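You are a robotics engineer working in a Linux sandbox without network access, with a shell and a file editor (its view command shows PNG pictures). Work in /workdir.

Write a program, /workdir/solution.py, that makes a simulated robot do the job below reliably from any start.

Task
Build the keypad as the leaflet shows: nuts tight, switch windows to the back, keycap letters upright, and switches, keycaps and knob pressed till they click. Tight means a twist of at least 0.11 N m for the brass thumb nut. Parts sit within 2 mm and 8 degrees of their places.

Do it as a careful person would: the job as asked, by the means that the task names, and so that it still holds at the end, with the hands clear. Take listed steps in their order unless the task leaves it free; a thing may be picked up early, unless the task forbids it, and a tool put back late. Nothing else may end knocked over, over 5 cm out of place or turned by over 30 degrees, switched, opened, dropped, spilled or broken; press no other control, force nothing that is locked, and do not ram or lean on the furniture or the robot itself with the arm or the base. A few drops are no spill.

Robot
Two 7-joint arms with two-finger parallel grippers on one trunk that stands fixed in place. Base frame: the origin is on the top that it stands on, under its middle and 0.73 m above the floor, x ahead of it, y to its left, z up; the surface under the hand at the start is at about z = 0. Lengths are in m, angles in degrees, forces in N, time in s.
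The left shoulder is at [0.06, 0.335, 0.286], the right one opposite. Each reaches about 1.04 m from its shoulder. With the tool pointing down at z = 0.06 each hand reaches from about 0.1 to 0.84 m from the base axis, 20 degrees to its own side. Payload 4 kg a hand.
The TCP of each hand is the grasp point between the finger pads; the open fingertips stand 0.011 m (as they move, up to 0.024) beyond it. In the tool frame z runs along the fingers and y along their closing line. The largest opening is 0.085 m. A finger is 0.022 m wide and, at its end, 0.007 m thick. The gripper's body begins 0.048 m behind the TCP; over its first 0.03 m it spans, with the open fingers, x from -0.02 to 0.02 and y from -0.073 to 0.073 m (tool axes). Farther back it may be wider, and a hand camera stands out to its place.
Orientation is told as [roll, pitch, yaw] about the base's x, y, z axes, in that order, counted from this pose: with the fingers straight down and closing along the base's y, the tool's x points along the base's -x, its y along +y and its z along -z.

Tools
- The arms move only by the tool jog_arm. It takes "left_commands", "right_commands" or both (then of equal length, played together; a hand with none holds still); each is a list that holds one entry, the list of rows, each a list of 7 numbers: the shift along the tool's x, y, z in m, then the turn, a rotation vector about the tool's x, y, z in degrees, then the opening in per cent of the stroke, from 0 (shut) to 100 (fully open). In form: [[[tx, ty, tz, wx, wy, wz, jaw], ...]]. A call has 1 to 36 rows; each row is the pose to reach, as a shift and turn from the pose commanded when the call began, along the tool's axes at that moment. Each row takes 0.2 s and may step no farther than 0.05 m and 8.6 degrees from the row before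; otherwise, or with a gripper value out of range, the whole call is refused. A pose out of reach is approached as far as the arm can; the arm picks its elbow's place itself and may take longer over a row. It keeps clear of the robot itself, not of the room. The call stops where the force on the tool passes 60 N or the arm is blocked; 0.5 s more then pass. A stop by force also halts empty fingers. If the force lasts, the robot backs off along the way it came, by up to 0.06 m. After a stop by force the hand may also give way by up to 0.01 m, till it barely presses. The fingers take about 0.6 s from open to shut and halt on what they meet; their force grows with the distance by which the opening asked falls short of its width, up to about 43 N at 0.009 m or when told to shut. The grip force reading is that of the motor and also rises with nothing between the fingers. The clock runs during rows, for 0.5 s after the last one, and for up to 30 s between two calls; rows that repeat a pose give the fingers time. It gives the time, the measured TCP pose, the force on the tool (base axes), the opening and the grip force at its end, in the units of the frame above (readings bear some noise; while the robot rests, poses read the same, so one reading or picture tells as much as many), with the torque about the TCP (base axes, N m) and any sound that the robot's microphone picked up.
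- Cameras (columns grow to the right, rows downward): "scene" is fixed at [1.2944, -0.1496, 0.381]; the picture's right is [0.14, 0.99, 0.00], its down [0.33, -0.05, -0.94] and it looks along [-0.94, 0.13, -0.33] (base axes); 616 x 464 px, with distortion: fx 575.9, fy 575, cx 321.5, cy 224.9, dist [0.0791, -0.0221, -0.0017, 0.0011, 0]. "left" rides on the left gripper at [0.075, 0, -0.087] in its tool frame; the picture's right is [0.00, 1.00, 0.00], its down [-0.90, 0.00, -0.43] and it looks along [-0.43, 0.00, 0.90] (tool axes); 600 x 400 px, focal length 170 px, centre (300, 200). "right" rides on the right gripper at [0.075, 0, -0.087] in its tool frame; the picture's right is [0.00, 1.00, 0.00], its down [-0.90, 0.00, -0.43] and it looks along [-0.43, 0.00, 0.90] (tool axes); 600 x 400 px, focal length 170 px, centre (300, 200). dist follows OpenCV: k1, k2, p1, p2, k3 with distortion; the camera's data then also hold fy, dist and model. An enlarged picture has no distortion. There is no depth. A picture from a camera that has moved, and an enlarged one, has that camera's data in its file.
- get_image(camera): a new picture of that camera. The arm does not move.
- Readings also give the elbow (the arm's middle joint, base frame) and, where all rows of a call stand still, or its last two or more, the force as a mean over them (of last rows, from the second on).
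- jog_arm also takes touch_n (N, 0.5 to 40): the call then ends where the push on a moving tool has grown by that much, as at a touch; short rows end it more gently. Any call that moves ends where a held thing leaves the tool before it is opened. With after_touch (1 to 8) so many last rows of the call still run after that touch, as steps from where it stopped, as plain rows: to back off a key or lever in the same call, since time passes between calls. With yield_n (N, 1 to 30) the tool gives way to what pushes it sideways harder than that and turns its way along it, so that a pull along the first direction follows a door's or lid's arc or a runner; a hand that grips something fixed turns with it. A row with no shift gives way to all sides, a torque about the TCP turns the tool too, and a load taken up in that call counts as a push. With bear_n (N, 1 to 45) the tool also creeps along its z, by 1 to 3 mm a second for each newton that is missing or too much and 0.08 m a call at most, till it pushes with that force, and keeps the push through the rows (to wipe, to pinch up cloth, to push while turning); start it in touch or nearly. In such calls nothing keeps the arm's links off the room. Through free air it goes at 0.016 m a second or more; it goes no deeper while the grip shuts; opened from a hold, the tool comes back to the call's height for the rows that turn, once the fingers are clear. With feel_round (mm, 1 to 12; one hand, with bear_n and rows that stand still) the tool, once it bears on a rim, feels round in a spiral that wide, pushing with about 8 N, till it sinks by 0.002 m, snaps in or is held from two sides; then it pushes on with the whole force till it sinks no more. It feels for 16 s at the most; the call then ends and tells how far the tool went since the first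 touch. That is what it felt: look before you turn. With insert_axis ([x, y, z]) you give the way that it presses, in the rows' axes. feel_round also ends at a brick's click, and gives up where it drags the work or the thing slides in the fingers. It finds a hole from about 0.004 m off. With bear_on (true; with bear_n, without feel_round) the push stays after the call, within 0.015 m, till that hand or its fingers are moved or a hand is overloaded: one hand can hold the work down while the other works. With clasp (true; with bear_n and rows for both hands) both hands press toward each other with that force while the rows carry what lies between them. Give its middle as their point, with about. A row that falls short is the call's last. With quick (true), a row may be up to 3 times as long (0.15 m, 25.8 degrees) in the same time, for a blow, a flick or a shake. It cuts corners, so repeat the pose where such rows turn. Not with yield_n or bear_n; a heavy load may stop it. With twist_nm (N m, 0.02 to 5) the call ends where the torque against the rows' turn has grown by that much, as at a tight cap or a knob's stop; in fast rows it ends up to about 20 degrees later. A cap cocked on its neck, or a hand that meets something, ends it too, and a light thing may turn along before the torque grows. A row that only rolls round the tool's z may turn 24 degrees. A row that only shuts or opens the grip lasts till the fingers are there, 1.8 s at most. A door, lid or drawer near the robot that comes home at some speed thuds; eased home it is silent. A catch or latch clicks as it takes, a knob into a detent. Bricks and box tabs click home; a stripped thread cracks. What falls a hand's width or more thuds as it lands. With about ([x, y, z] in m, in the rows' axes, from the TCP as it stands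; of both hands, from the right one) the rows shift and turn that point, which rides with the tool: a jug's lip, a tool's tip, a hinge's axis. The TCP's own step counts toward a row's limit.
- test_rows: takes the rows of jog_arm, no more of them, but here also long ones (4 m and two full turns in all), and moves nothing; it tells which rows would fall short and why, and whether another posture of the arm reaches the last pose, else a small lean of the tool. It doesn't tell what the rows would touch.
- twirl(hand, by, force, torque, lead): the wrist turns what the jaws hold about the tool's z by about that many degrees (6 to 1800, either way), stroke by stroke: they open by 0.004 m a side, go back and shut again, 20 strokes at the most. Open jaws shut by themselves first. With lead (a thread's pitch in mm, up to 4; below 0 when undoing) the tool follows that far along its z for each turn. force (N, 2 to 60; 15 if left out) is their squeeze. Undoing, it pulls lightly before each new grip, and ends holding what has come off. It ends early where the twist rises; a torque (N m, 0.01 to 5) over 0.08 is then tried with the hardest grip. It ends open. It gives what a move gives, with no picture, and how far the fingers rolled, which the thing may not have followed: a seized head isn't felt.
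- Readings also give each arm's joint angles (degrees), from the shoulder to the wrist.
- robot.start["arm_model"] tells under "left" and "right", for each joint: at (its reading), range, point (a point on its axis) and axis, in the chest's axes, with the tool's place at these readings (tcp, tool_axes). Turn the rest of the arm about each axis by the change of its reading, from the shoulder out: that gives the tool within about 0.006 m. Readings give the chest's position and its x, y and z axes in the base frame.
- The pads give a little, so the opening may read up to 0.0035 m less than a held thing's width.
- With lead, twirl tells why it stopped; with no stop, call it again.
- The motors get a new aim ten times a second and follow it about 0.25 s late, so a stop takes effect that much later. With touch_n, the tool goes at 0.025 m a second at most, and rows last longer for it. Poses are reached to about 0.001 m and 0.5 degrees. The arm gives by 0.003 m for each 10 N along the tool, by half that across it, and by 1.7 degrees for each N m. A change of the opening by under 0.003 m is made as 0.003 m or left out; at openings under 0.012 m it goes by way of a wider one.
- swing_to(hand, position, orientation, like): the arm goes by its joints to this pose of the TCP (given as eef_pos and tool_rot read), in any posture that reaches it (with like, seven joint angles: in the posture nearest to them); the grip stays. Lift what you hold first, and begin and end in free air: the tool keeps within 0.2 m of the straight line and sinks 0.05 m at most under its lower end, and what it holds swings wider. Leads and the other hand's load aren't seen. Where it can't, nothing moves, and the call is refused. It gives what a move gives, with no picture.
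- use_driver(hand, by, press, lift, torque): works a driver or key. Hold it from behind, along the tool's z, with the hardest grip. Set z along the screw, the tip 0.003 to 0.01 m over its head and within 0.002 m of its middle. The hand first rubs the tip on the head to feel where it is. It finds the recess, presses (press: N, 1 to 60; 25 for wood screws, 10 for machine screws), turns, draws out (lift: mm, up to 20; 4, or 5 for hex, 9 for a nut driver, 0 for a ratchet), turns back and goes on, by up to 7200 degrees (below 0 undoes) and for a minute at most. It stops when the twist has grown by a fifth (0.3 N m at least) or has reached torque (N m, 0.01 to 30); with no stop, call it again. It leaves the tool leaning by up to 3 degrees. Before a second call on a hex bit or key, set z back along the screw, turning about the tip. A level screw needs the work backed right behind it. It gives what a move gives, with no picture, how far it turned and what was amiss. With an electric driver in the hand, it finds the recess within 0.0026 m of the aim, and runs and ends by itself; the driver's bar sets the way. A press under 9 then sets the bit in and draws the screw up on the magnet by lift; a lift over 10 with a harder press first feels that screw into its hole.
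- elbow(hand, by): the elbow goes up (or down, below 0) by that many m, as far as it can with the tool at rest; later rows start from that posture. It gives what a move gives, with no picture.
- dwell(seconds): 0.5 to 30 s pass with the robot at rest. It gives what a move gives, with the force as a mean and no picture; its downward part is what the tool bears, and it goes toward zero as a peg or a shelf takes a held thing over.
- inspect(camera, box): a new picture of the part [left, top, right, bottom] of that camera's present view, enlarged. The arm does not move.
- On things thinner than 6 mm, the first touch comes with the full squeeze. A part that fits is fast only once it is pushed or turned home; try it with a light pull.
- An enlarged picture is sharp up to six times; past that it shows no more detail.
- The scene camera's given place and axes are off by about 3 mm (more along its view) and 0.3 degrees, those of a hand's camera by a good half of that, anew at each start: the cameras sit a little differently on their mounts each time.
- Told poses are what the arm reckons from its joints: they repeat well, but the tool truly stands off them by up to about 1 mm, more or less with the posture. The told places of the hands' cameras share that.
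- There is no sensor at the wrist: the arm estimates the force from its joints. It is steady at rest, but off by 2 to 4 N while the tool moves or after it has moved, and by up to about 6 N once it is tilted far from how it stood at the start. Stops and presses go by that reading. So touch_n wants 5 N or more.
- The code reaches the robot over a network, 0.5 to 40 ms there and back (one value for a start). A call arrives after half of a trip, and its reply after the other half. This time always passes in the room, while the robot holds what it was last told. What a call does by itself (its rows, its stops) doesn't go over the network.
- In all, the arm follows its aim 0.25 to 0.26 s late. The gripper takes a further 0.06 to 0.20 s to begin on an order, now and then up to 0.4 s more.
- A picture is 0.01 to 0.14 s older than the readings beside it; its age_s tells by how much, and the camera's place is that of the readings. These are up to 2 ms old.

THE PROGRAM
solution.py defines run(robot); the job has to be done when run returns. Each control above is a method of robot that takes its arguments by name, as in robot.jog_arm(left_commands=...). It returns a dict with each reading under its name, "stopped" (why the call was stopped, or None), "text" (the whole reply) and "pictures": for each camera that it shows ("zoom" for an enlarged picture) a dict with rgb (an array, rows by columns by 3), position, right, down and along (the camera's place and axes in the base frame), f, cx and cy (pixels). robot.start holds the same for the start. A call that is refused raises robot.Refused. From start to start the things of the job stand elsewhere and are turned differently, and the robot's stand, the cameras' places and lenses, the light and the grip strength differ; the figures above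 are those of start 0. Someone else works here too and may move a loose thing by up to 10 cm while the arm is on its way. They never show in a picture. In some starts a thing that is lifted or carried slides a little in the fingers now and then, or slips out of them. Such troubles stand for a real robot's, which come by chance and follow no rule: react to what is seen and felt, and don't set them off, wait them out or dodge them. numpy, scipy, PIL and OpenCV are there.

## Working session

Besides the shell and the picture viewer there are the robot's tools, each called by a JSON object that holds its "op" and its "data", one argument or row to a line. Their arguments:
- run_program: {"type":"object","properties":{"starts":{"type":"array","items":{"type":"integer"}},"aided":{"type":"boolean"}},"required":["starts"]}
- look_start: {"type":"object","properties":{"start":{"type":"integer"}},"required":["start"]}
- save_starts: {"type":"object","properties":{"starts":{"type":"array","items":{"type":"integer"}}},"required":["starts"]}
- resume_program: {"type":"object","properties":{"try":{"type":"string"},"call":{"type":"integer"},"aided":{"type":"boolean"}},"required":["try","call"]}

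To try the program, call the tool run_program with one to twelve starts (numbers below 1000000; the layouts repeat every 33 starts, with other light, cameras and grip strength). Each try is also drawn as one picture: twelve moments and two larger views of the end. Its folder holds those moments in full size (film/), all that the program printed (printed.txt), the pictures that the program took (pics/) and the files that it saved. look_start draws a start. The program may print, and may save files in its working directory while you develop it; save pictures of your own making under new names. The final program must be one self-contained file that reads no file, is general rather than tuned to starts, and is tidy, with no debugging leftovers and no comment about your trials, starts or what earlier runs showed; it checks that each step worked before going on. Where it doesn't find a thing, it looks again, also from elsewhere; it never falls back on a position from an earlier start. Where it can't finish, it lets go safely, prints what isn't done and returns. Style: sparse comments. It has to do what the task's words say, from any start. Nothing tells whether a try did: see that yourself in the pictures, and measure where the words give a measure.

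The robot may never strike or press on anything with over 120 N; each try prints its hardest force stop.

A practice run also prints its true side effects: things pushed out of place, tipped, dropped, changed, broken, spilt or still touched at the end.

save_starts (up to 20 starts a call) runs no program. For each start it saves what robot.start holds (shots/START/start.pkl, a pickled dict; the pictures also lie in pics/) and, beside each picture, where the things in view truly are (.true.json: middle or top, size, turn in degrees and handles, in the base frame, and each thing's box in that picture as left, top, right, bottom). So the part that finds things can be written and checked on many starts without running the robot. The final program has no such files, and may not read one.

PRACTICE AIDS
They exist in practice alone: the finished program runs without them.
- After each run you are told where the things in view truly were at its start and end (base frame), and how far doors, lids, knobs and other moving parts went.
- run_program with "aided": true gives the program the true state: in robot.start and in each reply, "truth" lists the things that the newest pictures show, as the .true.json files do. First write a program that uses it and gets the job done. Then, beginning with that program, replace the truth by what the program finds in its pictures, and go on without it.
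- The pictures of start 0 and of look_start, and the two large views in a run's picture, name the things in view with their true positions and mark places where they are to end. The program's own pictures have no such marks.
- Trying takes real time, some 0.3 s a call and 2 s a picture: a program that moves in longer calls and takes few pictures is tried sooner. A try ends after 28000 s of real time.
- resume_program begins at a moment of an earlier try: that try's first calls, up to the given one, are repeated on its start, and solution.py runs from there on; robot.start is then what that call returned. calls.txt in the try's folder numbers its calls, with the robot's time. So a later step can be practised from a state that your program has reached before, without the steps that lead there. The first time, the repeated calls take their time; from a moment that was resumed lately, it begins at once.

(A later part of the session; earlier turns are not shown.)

```bash
cd /workdir/dev && wc -l src/*.py && cat src/00_head.py src/05_boxes.py src/10_shape.py src/15_parts.py
```

```text
  107 src/00_head.py
   61 src/05_boxes.py
  131 src/10_shape.py
  177 src/15_parts.py
  235 src/20_fit.py
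  105 src/25_chart.py
  198 src/30_arm.py
  127 src/40_bench.py
  187 src/45_survey.py
  154 src/50_handle.py
  230 src/60_build.py
 1712 total
"""Builds the keypad: board, plate, two thumb nuts, five switches, five keycaps, knob.

Poses are 4x4 matrices in metres. A part's frame has its origin in the middle of its
underside, x to the keypad's right, y to its back and z up.
"""
import itertools
from collections import namedtuple
from functools import cache
from operator import itemgetter

import cv2
import numpy as np
from scipy.sparse.csgraph import dijkstra
from scipy.spatial import ConvexHull
from scipy.spatial.transform import Rotation

cv2.setNumThreads(1)

MM = 1e-3
HANDS = ("left", "right")
X, Y, Z = np.eye(3)
DOWN = np.diag([-1.0, 1.0, -1.0, 1.0])
first = itemgetter(0)


class Trouble(Exception):
    """A step did not go as planned."""


# ---------------------------------------------------------------- poses

def pose(p=(0, 0, 0), R=None):
    T = np.eye(4)
    T[:3, 3] = p
    if R is not None:
        T[:3, :3] = R
    return T


def shift(x=0.0, y=0.0, z=0.0):
    return pose((x, y, z))


def rot(vector):
    return cv2.Rodrigues(np.asarray(vector, float))[0]


def turn(axis, degrees):
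    return pose(R=rot(np.asarray(axis) * np.radians(degrees)))


def rotvec(R):
    return Rotation.from_matrix(R[:3, :3]).as_rotvec()


def inv(T):
    return pose(-T[:3, :3].T @ T[:3, 3], T[:3, :3].T)


def apply(T, points):
    return np.asarray(points) @ T[:3, :3].T + T[:3, 3]


def norm(v):
    return np.sqrt(np.sum(np.square(v), axis=-1))


def unit(v):
    return v / np.maximum(norm(v), 1e-12)[..., None]


def ramp(value, low, high):
    return np.clip((value - low) / (high - low), 0, 1)


def wrap(degrees, period=360):
    return (degrees + period / 2) % period - period / 2


def angle(a, b):
    return np.degrees(np.arccos(np.clip(np.dot(a, b), -1, 1)))


def apart(A, B):
    return norm(A[:3, 3] - B[:3, 3]), np.degrees(norm(rotvec(inv(A) @ B)))


def heading(T):
    return np.degrees(np.arctan2(T[1, 0], T[0, 0]))


def flat(x, y, z, yaw):
    return shift(x, y, z) @ turn(Z, yaw)


def swing(a, b):
    """Rotation vector of the shortest turn from direction a to direction b."""
    axis = np.cross(a, b)
    if norm(axis) < 1e-9:
        axis = np.cross(a, Y if abs(a[1]) < 0.9 else X)
    return unit(axis) * np.radians(angle(a, b))


def nudged(T, step, pivot):
    """T shifted by step[:3] and turned by step[3:] about its own point pivot."""
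    R = rot(step[3:]) @ T[:3, :3]
    return pose(apply(T, pivot) + step[:3] - R @ pivot, R)
# ---------------------------------------------------------------- clearance

def bulk(x, y, z, radius=0.0):
    """A rounded box from its ranges in mm: a pose whose last row holds half sizes and radius."""
    ranges = np.array([r if np.ndim(r) else (-r, r) for r in (x, y, z)]) * MM
    box = pose(ranges.mean(1))
    box[3] = [*np.ptp(ranges, axis=1) / 2, radius * MM]
    return box


def rod(a, b, radius):
    box = pose((a + b) / 2, rot(swing(Z, unit(b - a))))
    box[3] = [0, 0, norm(b - a) / 2, radius * MM]
    return box


def placed(T, boxes, margin=0.0):
    boxes = np.reshape(boxes, (-1, 4, 4))
    moved = np.broadcast_to(boxes, T.shape[:-2] + boxes.shape).copy()
    moved[..., :3, :] = T[..., None, :3, :3] @ boxes[:, :3]
    moved[..., :3, 3] += T[..., None, :3, 3]
    moved[..., 3, 3] += margin
    return moved


def joined(*sets):
    return np.concatenate([np.reshape(boxes, (-1, 4, 4)) for boxes in sets])


def hull(box):
    ways = np.array(list(itertools.product((-1, 0, 1), repeat=3)))
    return apply(box, (ways[ways.all(1), None] * box[3, :3] + unit(ways) * box[3, 3]).reshape(-1, 3))


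def covered(points, boxes, margin=0.0):
    """Which points lie over or under one of the boxes."""
    return np.any([np.all(np.abs(apply(inv(box), points))[..., :2] < box[3, :2] + margin, -1) for box in boxes], 0)


def lowest(boxes):
    return (boxes[..., 2, 3] - np.sum(np.abs(boxes[..., 2, :3]) * boxes[..., 3, :3], -1) - boxes[..., 3, 3]).min(-1)


def gaps(boxes, others, enough):
    """For each of the other boxes, its least gap to the first ones, told up to enough."""
    boxes, others = joined(boxes), joined(others)
    local = np.einsum("jki,njk->nji", others[:, :3, :3], boxes[:, None, :3, 3] - others[:, :3, 3])
    outside = local - np.clip(local, -others[:, 3, :3], others[:, 3, :3])
    i, j = np.nonzero(norm(outside) - (norm(boxes[:, 3, :3]) + boxes[:, 3, 3])[:, None] - others[:, 3, 3] < enough)
    A, B = boxes[i], others[j]
    a, b = A[:, :3, :3].transpose(0, 2, 1), B[:, :3, :3].transpose(0, 2, 1)
    axes = np.concatenate([a, b, np.cross(a[:, :, None], b[:, None]).reshape(-1, 9, 3), outside[i, j, None] @ b], 1)
    axes = unit(axes + 1e-9)
    along = np.abs(axes @ (A - B)[:, :3, 3:]) - sum(np.abs(axes @ C[:, :3, :3]) @ C[:, 3, :3, None] for C in (A, B))
    least = np.full(len(others), enough)
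    np.minimum.at(least, j, along.max((1, 2)) - A[:, 3, 3] - B[:, 3, 3])
    return least


def clearance(boxes, others, enough=0.01):
    return gaps(boxes, others, enough).min()
# ---------------------------------------------------------------- shapes

# Where two paints meet, the earlier one is the cue for the edge.
PAINTS = ["metal", "red", "yellow", "green", "blue", "purple", "brass", "dark", "light", "shade"]
FACE = np.dstack(np.meshgrid(*[np.linspace(-10, 10, 301) * MM] * 2, 0))


def oblong(width, depth, z, x=0.0, y=0.0, corner=0.0):
    a, b = width / 2, depth / 2
    half = [(a, -b), (a, b)]
    if corner:
        half = [(a - corner, -b), (a, corner - b), (a, b - corner), (a - corner, b)]
    return np.array([(x + s * u, y + s * v, z) for s in (1, -1) for u, v in half]) * MM


def circle(diameter, z, x=0.0, y=0.0, sides=20):
    a = np.arange(sides) * 2 * np.pi / sides
    radius = diameter / 2 / np.cos(np.pi / sides) ** 0.5
    return np.column_stack([x + radius * np.cos(a), y + radius * np.sin(a), np.full(sides, z)]) * MM


class Shape:
    """A rigid thing as convex solids, with samples along the edges of their faces."""

    def __init__(self, step):
        self.step = step * MM
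        self.samples, self.solids, self.planes, self.plane_paints, self.marks = [], [], [], [], []

    def edge(self, a, b, facing, paint, beyond=None, hole=False):
        along = unit(b - a)
        count = max(1, round(norm(b - a) / self.step))
        for u in (np.arange(count) + 0.5) / count:
            self.samples.append((a + u * (b - a), along, facing, np.cross(along, facing),
                                 facing if beyond is None else beyond, beyond is not None, hole, PAINTS.index(paint)))

    def loft(self, paint, *rings, top=None):
        n, points = len(rings[0]), np.vstack(rings)
        faces = [[k + i, k + (i + 1) % n, k + n + (i + 1) % n, k + n + i]
                 for k in range(0, len(points) - n, n) for i in range(n)]
        faces += [list(range(n))[::-1], list(range(len(points) - n, len(points)))]
        paints = [paint] * (len(faces) - 1) + [top or paint]
        normals = [unit(np.cross(points[f[1]] - points[f[0]], points[f[2]] - points[f[1]])) for f in faces]
        owner = {(a, b): k for k, f in enumerate(faces) for a, b in zip(f, f[1:] + f[:1])}
        for (a, b), k in owner.items():
            other = owner[b, a]
            self.edge(points[a], points[b], normals[k], paints[k], normals[other] if paints[other] == paints[k] else None)
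        self.solids.append((points, paint))
        self.planes.append(np.array([[*normal, normal @ points[f[0]]] for normal, f in zip(normals, faces)]))
        self.plane_paints.append(np.array([PAINTS.index(p) for p in paints]))

    def box(self, paint, width, depth, low, high, x=0.0, y=0.0, top=None):
        self.loft(paint, oblong(width, depth, low, x, y), oblong(width, depth, high, x, y), top=top)

    def opening(self, paint, ring, facing=Z):
        ring = ring[::-1] if facing[2] > 0 else ring
        for a, b in zip(ring, np.roll(ring, -1, 0)):
            self.edge(a, b, facing, paint, hole=True)

    def mark(self, paint, z, width, strokes):
        """Strokes (in tenths of a mm) on the top face or, at z = 0, on the underside."""
        ink = np.zeros(FACE.shape[:2], np.uint8)
        lines = [np.int32(np.reshape(stroke, (-1, 2)) * 24 + 2400) for stroke in strokes]
        ink = cv2.GaussianBlur(np.float32(cv2.polylines(ink, lines, False, 1, round(width * 1.5), shift=4)), (0, 0), 3)
        self.marks.append((z * MM, ink, PAINTS.index(paint)))
        facing, inward = Z if z else -Z, np.dstack([*np.gradient(ink)[::-1], 0 * ink])
        for contour in cv2.findContours(np.uint8(ink > 0.5), cv2.RETR_LIST, cv2.CHAIN_APPROX_NONE)[0]:
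            for u, v in contour[::15, 0]:
                point, along = FACE[v, u] + z * MM * Z, unit(np.cross(inward[v, u], facing)) * 0.1 * MM
                self.edge(point - along, point + along, facing, paint, hole=True)

    def creased(self):
        """The same shape for close-ups, in which every sharp edge shows whatever its paint."""
        shape = Shape(0)
        shape.solids, shape.planes = self.solids, self.planes
        shape.plane_paints = [np.full_like(paints, PAINTS.index("shade")) for paints in self.plane_paints]
        shape.samples = [(at, along, facing, outward, beyond, seam and facing @ beyond > 0.6, hole, PAINTS.index("metal"))
                         for at, along, facing, outward, beyond, seam, hole, _ in self.samples]
        return shape.done()

    def join(self, other, offset):
        self.samples += [(at + offset, *rest) for at, *rest in other.samples]
        self.solids += [(points + offset, paint) for points, paint in other.solids]
        self.planes += [planes + np.outer(planes[:, :3] @ offset, (0, 0, 0, 1)) for planes in other.planes]
        self.plane_paints += other.plane_paints

    def above(self, z):
        """Leaves out the lower edges, which shadows blur."""
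        self.samples = [sample for sample in self.samples if sample[0][2] > z * MM]

    def done(self):
        (self.at, self.along, self.facing, self.outward, self.beyond,
         self.seam, self.hole, self.paint) = (np.array(column) for column in zip(*self.samples))
        corners = np.vstack([points for points, _ in self.solids])
        self.corners = corners[ConvexHull(corners).vertices]
        self.middle = (corners.min(0) + corners.max(0)) / 2
        self.half = np.ptp(corners, axis=0) / 2
        return self

    def cast(self, eye, aims):
        """Distance to, and paint of, the first face on each ray; inf and -1 for a miss."""
        rays = unit(aims - eye)
        distance, paint = np.full(len(rays), np.inf), np.full(len(rays), -1)
        for planes, paints in zip(self.planes, self.plane_paints):
            rate = rays @ planes[:, :3].T
            rate[rate == 0] = 1e-12
            t = (planes[:, 3] - planes[:, :3] @ eye) / rate
            entries = np.where(rate < 0, t, -np.inf)
            entry = entries.max(1)
            hit = (entry < np.where(rate > 0, t, np.inf).min(1)) & (entry < distance) & (entry > 0)
            distance[hit], paint[hit] = entry[hit], paints[entries.argmax(1)[hit]]
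        hits = eye + rays * np.minimum(distance, 9)[:, None]
        for z, ink, mark in self.marks:
            u, v = np.int32(np.clip(hits[:, :2] / MM * 15 + 150.5, 0, 300)).T
            paint[(np.abs(hits[:, 2] - z) < 1e-6) & (ink[v, u] > 0.5)] = mark
        return distance, paint


def fingertip(opening):
    """How far the fingertips stand beyond the TCP."""
    return np.sqrt(0.05715 ** 2 - (opening / 2 - 0.0055) ** 2) - 0.0326


def hand_outline(opening):
    """Convex pieces that cover the gripper in its own camera's picture (tool frame)."""
    tip, inner = fingertip(opening), opening / 2 - 0.9 * MM
    sections = [[(0.0115, inner, inner + 0.008, tip + 0.4 * MM), (0.0115, inner, inner + 0.016, tip - 0.006),
                 (0.0115, inner, inner + 0.016, tip - 0.039)],
                [(0.02, inner, inner + 0.03, tip - 0.038), (0.02, 0.003, 0.07, -0.066)]]
    pieces = [np.array([(sx * x, side * y, z) for x, *ys, z in section for y in ys for sx in (1, -1)])
              for section in sections for side in (1, -1)]
    return pieces + [np.vstack([oblong(44, 60, -48), oblong(74, 80, -80)])]
# ---------------------------------------------------------------- the kit (mm)

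KEYS = {"green": (-17.05, -9.525), "yellow": (2, -9.525), "blue": (21.05, -9.525), "red": (2, 9.525),
        "purple": (53, -9.525)}
LETTERS = {"green": (13.3, [(-27, -31, -5, 33, 4, 33, 26, -31), (-16, -10, 20, -11)]),
           "yellow": (12.3, [(19, 23, 10, 30, -12, 31, -24, 20, -19, 7, 17, -4, 22, -18, 12, -30, -13, -30, -25, -21)]),
           "blue": (14, [(-26, 31, -26, -31, 7, -31, 23, -14, 24, 13, 6, 30, -28, 30)]),
           "red": (13.3, [(-41, 30, -22, -33, 0, 31, 23, -33, 42, 31)]),
           "purple": (8, [(-59, 14, -52, 14, -51, -10, -59, -17, -69, -12), (-38, 14, -38, -12, -27, -17, -15, -11, -15, 14),
                          (-2, -15, 1, 15, 13, -15, 27, 15, 28, -15), (41, -15, 41, 13, 60, 14, 64, 0, 44, -5)])}
STUDS = [(-78, 8), (78, 8)]
ENCODER = (-46, 0)
BASE_TOP = 14
PITCH = 0.8 * MM
SQUARE = (0, 90, 180, 270)


def base_shape():
    shape = Shape(3.1)
    shape.box("dark", 179.4, 55.6, 0, BASE_TOP)
    shape.above(BASE_TOP - 1)
    shape.step = 1.3 * MM
    for stud in STUDS:
        shape.loft("metal", *[circle(d, z, *stud, 12) for d, z in ((5, BASE_TOP), (5, 29.3), (2.6, 31))])
    return shape.done()


def board_shape():
    shape = Shape(3.1)
    shape.box("green", 176, 52, 0, 1.6)
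    for hole in STUDS + list(KEYS.values()):
        shape.opening("metal", circle(5.1, 1.6, *hole, 12))
    shape.box("metal", 11.8, 11.8, 1.6, 7.6, *ENCODER)
    shape.loft("metal", *[circle(d, z, *ENCODER, 12) for d, z in ((6, 7.6), (6, 19), (4, 20))])
    return shape.done()


def plate_shape():
    shape = Shape(3.1)
    shape.box("shade", 176, 52, 0, 5, top="light")
    for hole in [ENCODER, *KEYS.values()]:
        shape.opening("light", oblong(14.1, 14.1, 5, *hole))
    for hole in STUDS:
        shape.opening("light", circle(5, 5, *hole, 12))
    return shape.done()


def nut_shape():
    shape = Shape(1.3)
    shape.loft("metal", circle(16.2, 0), circle(16.2, 12), top="brass")
    shape.opening("metal", circle(5.4, 12))
    shape.opening("metal", circle(5.4, 0), -Z)
    return shape.done()


def switch_shape(colour):
    shape = Shape(1.3)
    shape.loft(colour, circle(1, 0, sides=6), circle(3.8, 1.6, sides=6), circle(3.8, 3, sides=6))
    shape.loft(colour, oblong(11.5, 11.5, 3), oblong(13.9, 13.9, 4.6), oblong(13.9, 13.9, 7.8))
    shape.box(colour, 15.6, 15.6, 7.8, 8.6)
    shape.loft(colour, oblong(14.3, 14.3, 8.6), oblong(12.7, 12.7, 14))
    for pin in ((-3.81, 2.54), (2.54, 5.08)):
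        shape.box("light", 1, 1, 0, 3, *pin)
    shape.box("light", 8.1, 3.75, 11.5, 14.3, 0, 5)
    shape.box("dark", 4.04, 1.26, 14, 18.1)
    shape.box("dark", 1.26, 4.04, 14, 18.1)
    return shape.done()


def cap_shape(colour):
    shape, wider = Shape(1.3), 4.76 * (colour == "purple")
    shape.loft(colour, *[oblong(d + wider, d, z, corner=0.45) for d, z in ((17.45, 0), (17.45, 4.2), (14.2, 10.3))])
    shape.mark("dark" if colour == "yellow" else "light", 10.3, *LETTERS[colour])
    shape.mark("dark", 0, 20, [(-11, -11, 11, -11, 11, 11, -11, 11, -11, -11, 11, 11)])
    return shape.done()


def knob_shape():
    shape = Shape(1.3)
    shape.loft("metal", *[circle(d, z, sides=24) for d, z in ((20.9, 0), (20.5, 15.2), (19.7, 16))])
    shape.mark("dark", 0, 62, [(0, 0, 0, 0)])
    return shape.done()


def pads_shape(opening):
    """The finger pads in the tool frame, with only those edges that stand free in the hand's picture."""
    shape, tip, inner = Shape(0.5), fingertip(opening) / MM + 0.15, opening / 2 / MM + 0.1
    side = [(10.85, tip - 37.3)] + [(6.55 + 4.3 * np.cos(a), tip - 4.3 + 4.3 * np.sin(a))
                                    for a in np.linspace(0, np.pi / 2, 5)]
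    profile = side + [(-x, z) for x, z in side[::-1]]
    for faces in ((inner + 6.7, inner), (-inner, -inner - 6.7)):
        shape.loft("dark", *[np.array([(x, y, z) for x, z in profile]) * MM for y in faces])
    shape.samples = [s for s in shape.samples if s[0][2] / MM > tip - (35 if s[0][0] < 0 else 10)]
    return shape.done()


def pinches(width, yaws, centre, face, pitches, depths, offsets=(0,), extra=0.0):
    """Grips on two opposite faces of the given half sizes: tool pose, width and cost of each."""
    points = np.array([(u, 0, v) for u in np.linspace(-1, 1, 9) * face[0] for v in np.linspace(-1, 1, 7) * face[1]]) * MM
    tip, grips = fingertip(width * MM), []
    for pitch, depth, offset in itertools.product(pitches, depths, offsets):
        tool = turn(Y, pitch) @ DOWN @ shift(offset * MM, 0, depth * MM - tip)
        x, _, z = apply(inv(tool), points).T
        covered = np.mean((np.abs(x) < 0.0105) & (z < tip))
        cost = extra + 3 * (1 - covered) + abs(offset) / 8 + abs(wrap(pitch, 90)) / 30
        if covered > 0.2:
            grips += [(pose(np.array(centre) * MM) @ turn(Z, yaw) @ tool, width * MM, cost) for yaw in yaws]
    return grips


class Part:
    """seat is its place on the base, at is where it was last seen, known is whether that was from close by.

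    tilts are the ways it can lie, from upright to the worst; twins are the turns that leave it the same;
    proud is how far it stands over its seat before it is pressed or screwed down.
    """

    def __init__(self, name, paint, shape, seat, grips, proud=0, tilts=(0,), twins=(np.eye(4),)):
        self.name, self.kind, self.paint, self.shape = name, name.split()[-1], paint, shape
        self.seat, self.proud = pose(np.array(seat) * MM), proud * MM
        self.grips, self.widths, self.costs = (np.array(column) for column in zip(*grips))
        self.tilts, self.twins, self.sides = tilts, np.array(twins), (0,) if len(twins) > 1 else SQUARE
        self.rests = [self.lying(tilt, side) for tilt in tilts for side in (self.sides if tilt % 180 else (0,))]
        self.bulk = np.array([bulk(*np.c_[points.min(0), points.max(0)] / MM) for points, _ in shape.solids])
        self.straight = self.grips[:, 2, 2] < -0.999
        self.small = shape.half[0] < 0.02
        self.detail = shape.creased() if self.small else shape
        self.at, self.missed_at, self.known, self.mounted, self.done = None, None, False, False, False

    def lying(self, tilt, side=0):
        """Its pose when it lies with that tilt over the origin."""
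        T = turn(X, tilt) @ turn(Z, side) @ pose(-self.shape.middle)
        return shift(z=-self.foot(T)) @ T

    def foot(self, T):
        return apply(T, self.shape.corners)[:, 2].min()

    @property
    def middle(self):
        return apply(self.at, self.shape.middle)

    def missing(self, T):
        """Notes that it is not at the pose where it should be."""
        self.at, self.missed_at = None, apply(T, self.shape.middle)
        self.known = self.mounted = self.done = False
        return Trouble(f"the {self.name} is not where it should be")


def kit():
    """The base, then the parts in the leaflet's order."""
    slants, any_pitch = range(-60, 61, 10), range(-180, 180, 10)
    offsets, round_twins = (0, -2.5, 2.5, -6, 6, -9, 9), [turn(Z, a) for a in range(0, 360, 15)]
    plate_top = BASE_TOP + 1.6 + 5

    def by_sides(width, height, half, depths):
        return [grip for x in range(-75, 76, 15)
                for grip in pinches(width, (0, 180), (x, 0, height), (8, half), slants, depths, (0, -7, 7), abs(x) / 25)]

    def cap_grips(wider):
        return [grip for yaws, more in (((0, 180), 0), ((90, 270), wider))
                for grip in pinches(17.45 + more, yaws, (0, 0, 2.6), (7, 1.6), any_pitch, (0.5, 1.6, 3.5, 6), offsets)]

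    nut_grips = pinches(16.2, (0,), (0, 0, 7), (2, 5), any_pitch, (1.5, 3, 5.5), offsets)
    switch_grips = pinches(15.6, SQUARE, (0, 0, 8.4), (7, 0.3), any_pitch, (0.4, 2, 4, 6), offsets)
    return [
        Part("base", "dark", base_shape(), (0, 0, 0), by_sides(56, 8, 5, (2, 5.5))),
        Part("board", "green", board_shape(), (0, 0, BASE_TOP),
             pinches(11.8, SQUARE, (*ENCODER, 5), (5.5, 2.5), slants, (0, 1, 2.4), offsets)),
        Part("plate", "light", plate_shape(), (0, 0, BASE_TOP + 1.6), by_sides(52, 3, 2, (0.7, 2, 4))),
        *[Part(f"{side} nut", "brass", nut_shape(), (*stud, plate_top), nut_grips, 4.4, (0, 90), round_twins)
          for side, stud in zip(HANDS, STUDS)],
        *[Part(f"{colour} switch", colour, switch_shape(colour), (*key, plate_top - 7.8), switch_grips, 1.2, (0, 30, 104, 142))
          for colour, key in KEYS.items()],
        *[Part(f"{colour} keycap", colour, cap_shape(colour), (*key, plate_top + 6.1),
               cap_grips(4.76 * (colour == "purple")), 1.7, (0, 105, 180)) for colour, key in KEYS.items()],
        Part("knob", "metal", knob_shape(), (*ENCODER, plate_top + 2.1),
             pinches(20.8, (0,), (0, 0, 9), (2, 6), any_pitch, (2, 4, 7), offsets), 1.7, (0, 90, 180), round_twins)]
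```

```bash
cd /workdir/dev && cat src/30_arm.py src/40_bench.py
```

```text
# ---------------------------------------------------------------- the arms

STROKE = 0.085
GIVE = 0.3 * MM
UPPER_ARM, FOREARM, WRIST = 0.4208, 0.3143, 0.3095
CAMERA = shift(0.0757, 0, -0.087) @ turn(Y, -25.5) @ turn(Z, 90)


def spin(axis, radians):
    """Batched rotations about coordinate axis 1 (y) or 2 (z)."""
    K = np.cross(np.eye(3), np.eye(3)[axis])
    radians = np.asarray(radians)[..., None, None]
    return np.eye(3) + np.sin(radians) * K + (1 - np.cos(radians)) * K @ K


def hand_bulk(opening, closed=None):
    """The hand's boxes in the tool frame, over the fingers' way from one opening to another."""
    closed = opening if closed is None else closed
    tip, near, far = fingertip(closed) / MM, closed / 2 / MM, opening / 2 / MM
    fingers = [bulk(x, (side * near, side * (far + out)), (tip - high, tip - low))
               for x, out, low, high in ((8.5, 7, 0, 3), (11, 7, 2.5, 38), (7.5, 13.5, 6.5, 40), (20, 30, 40, 75))
               for side in (1, -1)]
    return joined(fingers, [bulk(20, 73, (-95, -48), 3), bulk((66, 98), 13, (-116, -82), 4),
                            bulk((-54, 66), 15, (-119, -81), 3), bulk((38, 82), 45, (-170, -133), 5),
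                            bulk(0, 0, (-310, -125), 52)])


class Arm:
    def __init__(self, robot, name, readings):
        self.robot, self.name, self.readings = robot, name, readings
        self.side = 1 if name == "left" else -1
        model = robot.start["arm_model"][name]
        chest = pose(readings["chest position"], np.transpose(readings["chest axes"]))
        points, axes = apply(chest, model["point"]), unit(np.array(model["axis"]) @ chest[:3, :3].T)
        self.first, self.limits = np.array(model["at"]), np.array(model["range"])
        self.first_tool = chest @ pose(model["tcp"], Rotation.from_matrix(np.transpose(model["tool_axes"])).as_matrix())
        self.lines = np.stack([np.c_[points, np.ones(7)], np.c_[axes, np.zeros(7)]], 2)
        self.twists = np.zeros((7, 4, 4))
        self.twists[:, :3, :3] = np.cross(np.eye(3), axes[:, None])
        self.twists[:, :3, 3] = np.cross(points, axes)
        self.shoulder = np.r_[points[0, :2], points[1, 2]]
        self.column = rod(self.shoulder * [1, 1, -0.2], self.shoulder, 56)
        self.links = rod(0.62 * points[1] + 0.38 * points[3], points[3], 62), rod(points[3], points[5], 58)
        self.mount, self.mounts, self.white = np.eye(4), [], np.ones(3)
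        self.aim, self.asked, self.busy = self.tool, STROKE, False
        self.load = self.hold = self.width = None

    @property
    def tool(self):
        R = Rotation.from_euler("xyz", self.read("tool_rot"), degrees=True).as_matrix()
        return pose(self.read("eef_pos"), R) @ DOWN

    @property
    def joints(self):
        return self.read("joint angles")

    @property
    def opening(self):
        return float(self.read("gripper_width"))

    def read(self, what):
        return np.array(self.readings[f"{self.name}_{what}"], float)

    def frames(self, joints):
        """How each link has moved since the start; the last entry is the tool's pose."""
        a = np.radians(joints - self.first)[..., None, None]
        steps = np.eye(4) + np.sin(a) * self.twists + (1 - np.cos(a)) * (self.twists @ self.twists)
        frames = list(itertools.accumulate(np.moveaxis(steps, -3, 0), np.matmul))
        return np.array(frames + [frames[-1] @ self.first_tool])

    def follow(self, joints, T):
        """The joints after the least motion that brings the tool to a pose nearby."""
        for _ in range(30):
            frames = self.frames(joints)
            error = np.r_[T[:3, 3] - frames[7, :3, 3], rotvec(T @ inv(frames[7]))]
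            if norm(error) < 1e-4:
                return joints
            points, axes = np.moveaxis((frames[:7] @ self.lines)[:, :3], 2, 0)
            J = np.c_[np.cross(axes, frames[7, :3, 3] - points), axes].T
            step = np.degrees(J.T @ np.linalg.solve(J @ J.T + 1e-5 * np.eye(6), error))
            joints = joints + step * min(1, 8 / np.abs(step).max())
        return np.full(7, np.nan)

    def leeway(self, joints):
        return np.nan_to_num(np.minimum(joints - self.limits[:, 0], self.limits[:, 1] - joints), nan=-99)

    def postures(self, T):
        """Rough joint angles for tool poses, one set for each swivel of the elbow and bend of the wrist."""
        swivel = np.radians([0, 20, -20, 40, -40] * 2)
        bend = np.repeat([1, -1], 5)
        T = T[..., None, :, :]
        span = T[..., :3, 3] - WRIST * T[..., :3, 2] - self.shoulder
        with np.errstate(invalid="ignore"):
            q4 = np.arccos((norm(span) ** 2 - UPPER_ARM ** 2 - FOREARM ** 2) / (2 * UPPER_ARM * FOREARM))
        upper = (spin(2, np.arctan2(span[..., 1], span[..., 0])) @ spin(1, np.arccos(unit(span)[..., 2]))
                 @ spin(2, swivel) @ spin(1, -np.arctan2(FOREARM * np.sin(q4), UPPER_ARM + FOREARM * np.cos(q4))))
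        wrist = np.swapaxes(upper @ spin(1, q4), -1, -2) @ T[..., :3, :3] @ spin(2, np.pi)

        def angles(R, sign):
            return (np.arctan2(sign * R[..., 1, 2], sign * R[..., 0, 2]), sign * np.arccos(np.clip(R[..., 2, 2], -1, 1)),
                    np.arctan2(sign * R[..., 2, 1], -sign * R[..., 2, 0]))

        joints = np.stack(np.broadcast_arrays(*angles(upper, -np.sign(upper[..., 2, 0])), q4, *angles(wrist, bend)), -1)
        return np.degrees(joints) * [-self.side, 1, self.side, 1, self.side, 1, self.side]

    def reach(self, *poses):
        """The cost of passing through some poses in one posture (inf: it can't), and the joints at the first."""
        joints = np.array([self.postures(T) for T in poses])
        leeway = self.leeway(joints)
        cost = (np.sum(np.maximum(1 - leeway / [40, 25, 40, 22, 40, 25, 50], 0) ** 2, -1) * 4
                + (joints[..., 2] / 50) ** 2 + (joints[..., 4] / 100) ** 2).max(0)
        cost[(leeway.min((0, -1)) < 4) | ~(np.ptp(joints, axis=0)[..., :6].max(-1) < 50)] = np.inf
        cost[~(np.ptp(joints[..., 6], axis=0) < 150)] = np.inf
        best = cost.argmin(-1)
        return cost.min(-1), np.take_along_axis(joints[0], best[..., None, None], -2)[..., 0, :]

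    def bulk(self, joints, hand=None):
        frames = self.frames(joints)
        if hand is None:
            hand = joined(hand_bulk(self.opening), placed(self.hold, self.load.bulk) if self.load else [])
        return joined(placed(frames[2], self.links[0]), placed(frames[4], self.links[1]), placed(frames[7], hand))

    def call(self, control, **arguments):
        reply = getattr(self.robot, control)(**arguments)
        self.readings.update(reply)
        if self.load and self.opening < self.width - 7 * MM:
            lost, self.load, self.aim = self.load, None, self.tool
            raise lost.missing(self.tool @ self.hold)
        return reply

    def jog(self, poses, **options):
        """Rows count from the pose last commanded, so that pose is kept in aim."""
        steps = [inv(self.aim) @ T for T in poses]
        rows = [[*step[:3, 3], *np.degrees(rotvec(step)), 100 * self.asked / STROKE] for step in steps]
        reply = self.call("jog_arm", **{f"{self.name}_commands": [np.round(rows, 6).tolist()]}, **options)
        way = self.aim[:3, 2] if "bear_n" in options else unit((poses[-1] - self.aim)[:3, 3])
        self.aim = poses[-1]
        if reply["stopped"] or "bear_n" in options:
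            self.aim = pose(way * (way @ (self.tool - self.aim)[:3, 3] + GIVE * options.get("bear_n", 0))) @ self.aim
        off, turned = apart(self.aim, self.tool)
        if off > 2.5 * MM + GIVE * norm(self.read("contact_force")) or turned > 3:
            self.aim = self.tool
        return reply

    def move(self, T, pace=0.02, **options):
        """A straight move; pace is the length of a row."""
        way = inv(self.aim) @ T
        rows = int(np.clip(np.ceil(max(norm(way[:3, 3]) / pace, np.degrees(norm(rotvec(way))) / 6)), 1, 36))
        return self.jog([self.aim @ pose(way[:3, 3] * u, rot(rotvec(way) * u)) for u in np.arange(1, rows + 1) / rows],
                        **options)

    def roll(self, degrees, pace=20, **options):
        rows = int(np.ceil(abs(degrees) / pace))
        return self.jog([self.aim @ turn(Z, degrees * k / rows) for k in range(1, rows + 1)], **options)

    def grip(self, opening):
        self.asked = min(opening, STROKE)
        return self.jog([self.aim] * 2)

    def swing(self, joints, T=None):
        T = self.frames(joints)[7] if T is None else T
        angles = Rotation.from_matrix((T @ DOWN)[:3, :3]).as_euler("xyz", degrees=True)
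        try:
            reply = self.call("swing_to", hand=self.name, position=T[:3, 3].tolist(), orientation=angles.tolist(),
                              like=joints.tolist())
            self.aim = self.tool if reply["stopped"] else T
        except self.robot.Refused:
            way = self.frames(np.linspace(self.joints, joints, int(np.abs(joints - self.joints).max() / 20) + 2))[7]
            for waypoint in [*way[1:-1], T]:
                reply = self.move(waypoint)
                if reply["stopped"]:
                    break
        if reply["stopped"] or apart(self.tool, T)[0] > 0.01:
            raise Trouble(f"the {self.name} arm did not get through")

    def picture(self, zoom=1, centre=(300, 200)):
        half = np.array([300, 200]) / zoom
        centre = np.clip(np.round(centre), half, (600, 400) - half)
        reply = self.robot.inspect(camera=self.name, box=np.r_[centre - half, centre + half].tolist())
        return View(reply["pictures"]["zoom"], self.mount, self.white, self.tool, self.opening)

    def look(self, point, zoom=6):
        seen = apply(inv(self.tool @ CAMERA), point)
        return self.picture(zoom, (300, 200) + 170 * seen[:2] / max(seen[2], MM))

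    def balance(self, point):
        """Takes the table around a point for a middle grey."""
        self.white = self.white * np.median(self.look(point, 3.5).rgb, axis=(0, 1)) / 128

    def calibrate(self):
        """Finds the camera's seat from where it sees the open finger pads."""
        view = self.look(apply(self.tool, -5 * MM * Z), 3)
        view.free[:], view.place = 1, view.told
        pads, agreement = fit(pads_shape(STROKE + 0.1 * MM), self.tool, [view], (4, 4, 4, 0.2, 0.2, 0.2), 6 * MM)
        self.mounts.append((agreement, inv(view.told) @ self.tool @ inv(pads) @ view.told))
        best = max(agreement for agreement, _ in self.mounts)
        good = np.array([mount for agreement, mount in self.mounts if agreement > best - 0.1])
        self.mount = pose(np.median(good[:, :3, 3], 0), Rotation.from_matrix(good[:, :3, :3]).mean().as_matrix())
# ---------------------------------------------------------------- getting about

TABLE = bulk(3000, 3000, (-200, 0))
POST = joined([bulk(20, 20, (-40, 15), 32), bulk(0, 0, (0, 70), 45), bulk((-95, 76), 26, (85, 107), 6),
               bulk(0, 0, (0, 1500), 32)])


class Bench:
    """The arms, what is known to stand around them, and the ways in between."""

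    def __init__(self, robot):
        self.robot = robot
        readings = dict(robot.start)
        self.arms = [Arm(robot, name, readings) for name in HANDS]
        self.parts = kit()
        self.base = self.parts[0]
        self.fixtures = {"robot": joined(POST, *[arm.column for arm in self.arms])}
        self.area = np.array([(-0.1, -0.72), (1.05, 0.72)])
        self.spots, self.tried = [], []

    def other(self, arm):
        return self.arms[arm is self.arms[0]]

    def obstacles(self, without=None):
        parts = [placed(part.at, part.bulk) for part in self.parts if part.at is not None and part is not without]
        spots = [placed(pose(spot.point), bulk(6, 6, 6, 7)) for spot in self.spots]
        return joined(TABLE, *self.fixtures.values(), *parts, *spots)

    def route(self, arm, goal, obstacles):
        """Joint waypoints to the goal and the room that they sweep, or None."""
        def raised(joints, height):
            T = arm.frames(joints)[7]
            lift, outward = max(height - T[2, 3], 0), (T[:3, 3] - arm.shoulder) * [1, 1, 0]
            return arm.follow(joints, pose(lift * (Z - unit(outward) * (norm(outward) - 0.4))) @ T)

        def sweep(i, j):
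            path = np.linspace(nodes[i], nodes[j], int(lengths[i, j] / 4))
            tcp = arm.frames(path)[7, :, :3, 3]
            if (norm(tcp - np.linspace(tcp[0], tcp[-1], len(tcp))).max() > 0.17
                    or tcp[:, 2].min() < tcp[[0, -1], 2].min() - 0.035):
                return None
            swept = arm.bulk(path)
            return swept if clearance(swept, obstacles) > (first_gap if i == 0 else 0.008) - 0.002 else None

        start = arm.joints
        first_gap = clearance(arm.bulk(start), obstacles, 0.008)
        nodes = [raised(joints, height) for height in (0.1, 0.17, 0.26, 0.36) for joints in (start, (start + goal) / 2, goal)]
        nodes += [arm.follow(joints, pose(0.07 * way + 0.03 * Z) @ arm.frames(joints)[7])
                  for way in (X, -X, Y, -Y) for joints in (start, goal)]
        nodes += [np.array([bearing, 8, 0, 98, 0, 74, joints[6]]) for bearing in (0, 30) for joints in (start, goal)]
        nodes = np.array([start, goal] + [joints for joints in nodes if arm.leeway(joints).min() > 3])
        lengths = np.abs(nodes[:, None] - nodes).max(2) + norm(nodes[:, None, :4] - nodes[:, :4]) / 2 + 20
        checked = {}
        while True:
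            before = dijkstra(lengths, indices=0, return_predecessors=True)[1]
            if before[1] < 0:
                return None
            chain = [1]
            while chain[0]:
                chain.insert(0, before[chain[0]])
            legs = list(zip(chain, chain[1:]))
            for leg in legs:
                if leg not in checked:
                    checked[leg] = sweep(*leg)
                if checked[leg] is None:
                    lengths[leg] = np.inf
                    break
            else:
                return nodes[chain[1:]], joined(*[checked[leg] for leg in legs])

    def park(self, arm, room):
        """Takes an arm up and out of the given room."""
        other = self.other(arm)
        obstacles = joined(self.obstacles(), other.bulk(other.joints))
        options = []
        for (lean, elbow, wrist), bearing in itertools.product(
                ((8, 98, 74), (0, 85, 60), (-20, 100, 50), (28, 45, 102)), (-25, 0, -60, -90, 25)):
            joints = np.array([bearing, lean, 0, elbow, 0, wrist, np.clip(arm.joints[6], -90, 90)])
            gap = clearance(arm.bulk(joints), room, 0.1)
            if gap > 0 and clearance(arm.bulk(joints), obstacles, 0.02) >= 0.02:
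                options.append((np.abs(joints - arm.joints).max() / 4000 - gap, joints))
        for _, joints in sorted(options, key=first):
            way = self.route(arm, joints, obstacles)
            if way:
                return self.drive(arm, way[0])
        raise Trouble(f"the {arm.name} arm can't make way")

    def drive(self, arm, waypoints, T=None):
        for k, joints in enumerate(waypoints, 1):
            arm.swing(joints, T if k == len(waypoints) else None)

    def travel(self, arm, T, joints):
        """Brings the tool to a pose in free air, in about the given posture."""
        goal = arm.follow(joints, T)
        other = self.other(arm)
        obstacles = joined(self.obstacles(), placed(np.eye(4), other.bulk(other.joints), 5 * MM) if other.busy else [])
        way = arm.leeway(goal).min() > 1 and self.route(arm, goal, obstacles)
        if not way:
            raise Trouble(f"the {arm.name} arm has no free way")
        room = joined(way[1], placed(shift(z=-0.06), arm.bulk(goal)))
        if not other.busy and clearance(other.bulk(other.joints), room, 0.04) < 0.04:
            self.park(other, room)
        self.drive(arm, way[0], T)

    def staleness(self, tools, reach):
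        """A cost for tool poses like those that have been tried in vain."""
        return sum(np.exp(-(norm(tools[..., :3, 3] - T[:3, 3]) / reach) ** 2
                          - 3 * np.sum((tools - T)[..., :3, :3] ** 2, (-1, -2))) for T in self.tried)

    def vantage(self, point, distance):
        """Takes a hand to where its camera faces a point, if it can from a new side; gives that arm."""
        options = []
        for arm in self.arms:
            across = unit(np.cross(point - arm.shoulder, Z))
            for lean, farther in itertools.product((0, 20, 40, 55, -20), (0, 0.06, 0.14)):
                T = np.array([pose(point) @ turn(across, lean) @ turn(Z, yaw) @ DOWN @ shift(z=0.1 - distance - farther)
                              for yaw in range(0, 360, 30)])
                cost, joints = arm.reach(T)
                cost += np.abs(joints - arm.joints).max(1) / 60 + abs(lean) / 12 + farther * 35 + 6 * self.staleness(T, 0.04)
                options += [(c, arm, t, q) for c, t, q in zip(cost, T, joints) if c < np.inf]
        obstacles = self.obstacles()
        for _, arm, T, joints in sorted(options, key=first):
            if clearance(arm.bulk(joints), obstacles, 0.02) >= 0.02:
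                self.tried.append(T)
                self.travel(arm, T, joints)
                return arm
        raise Trouble("no hand can look there")
```

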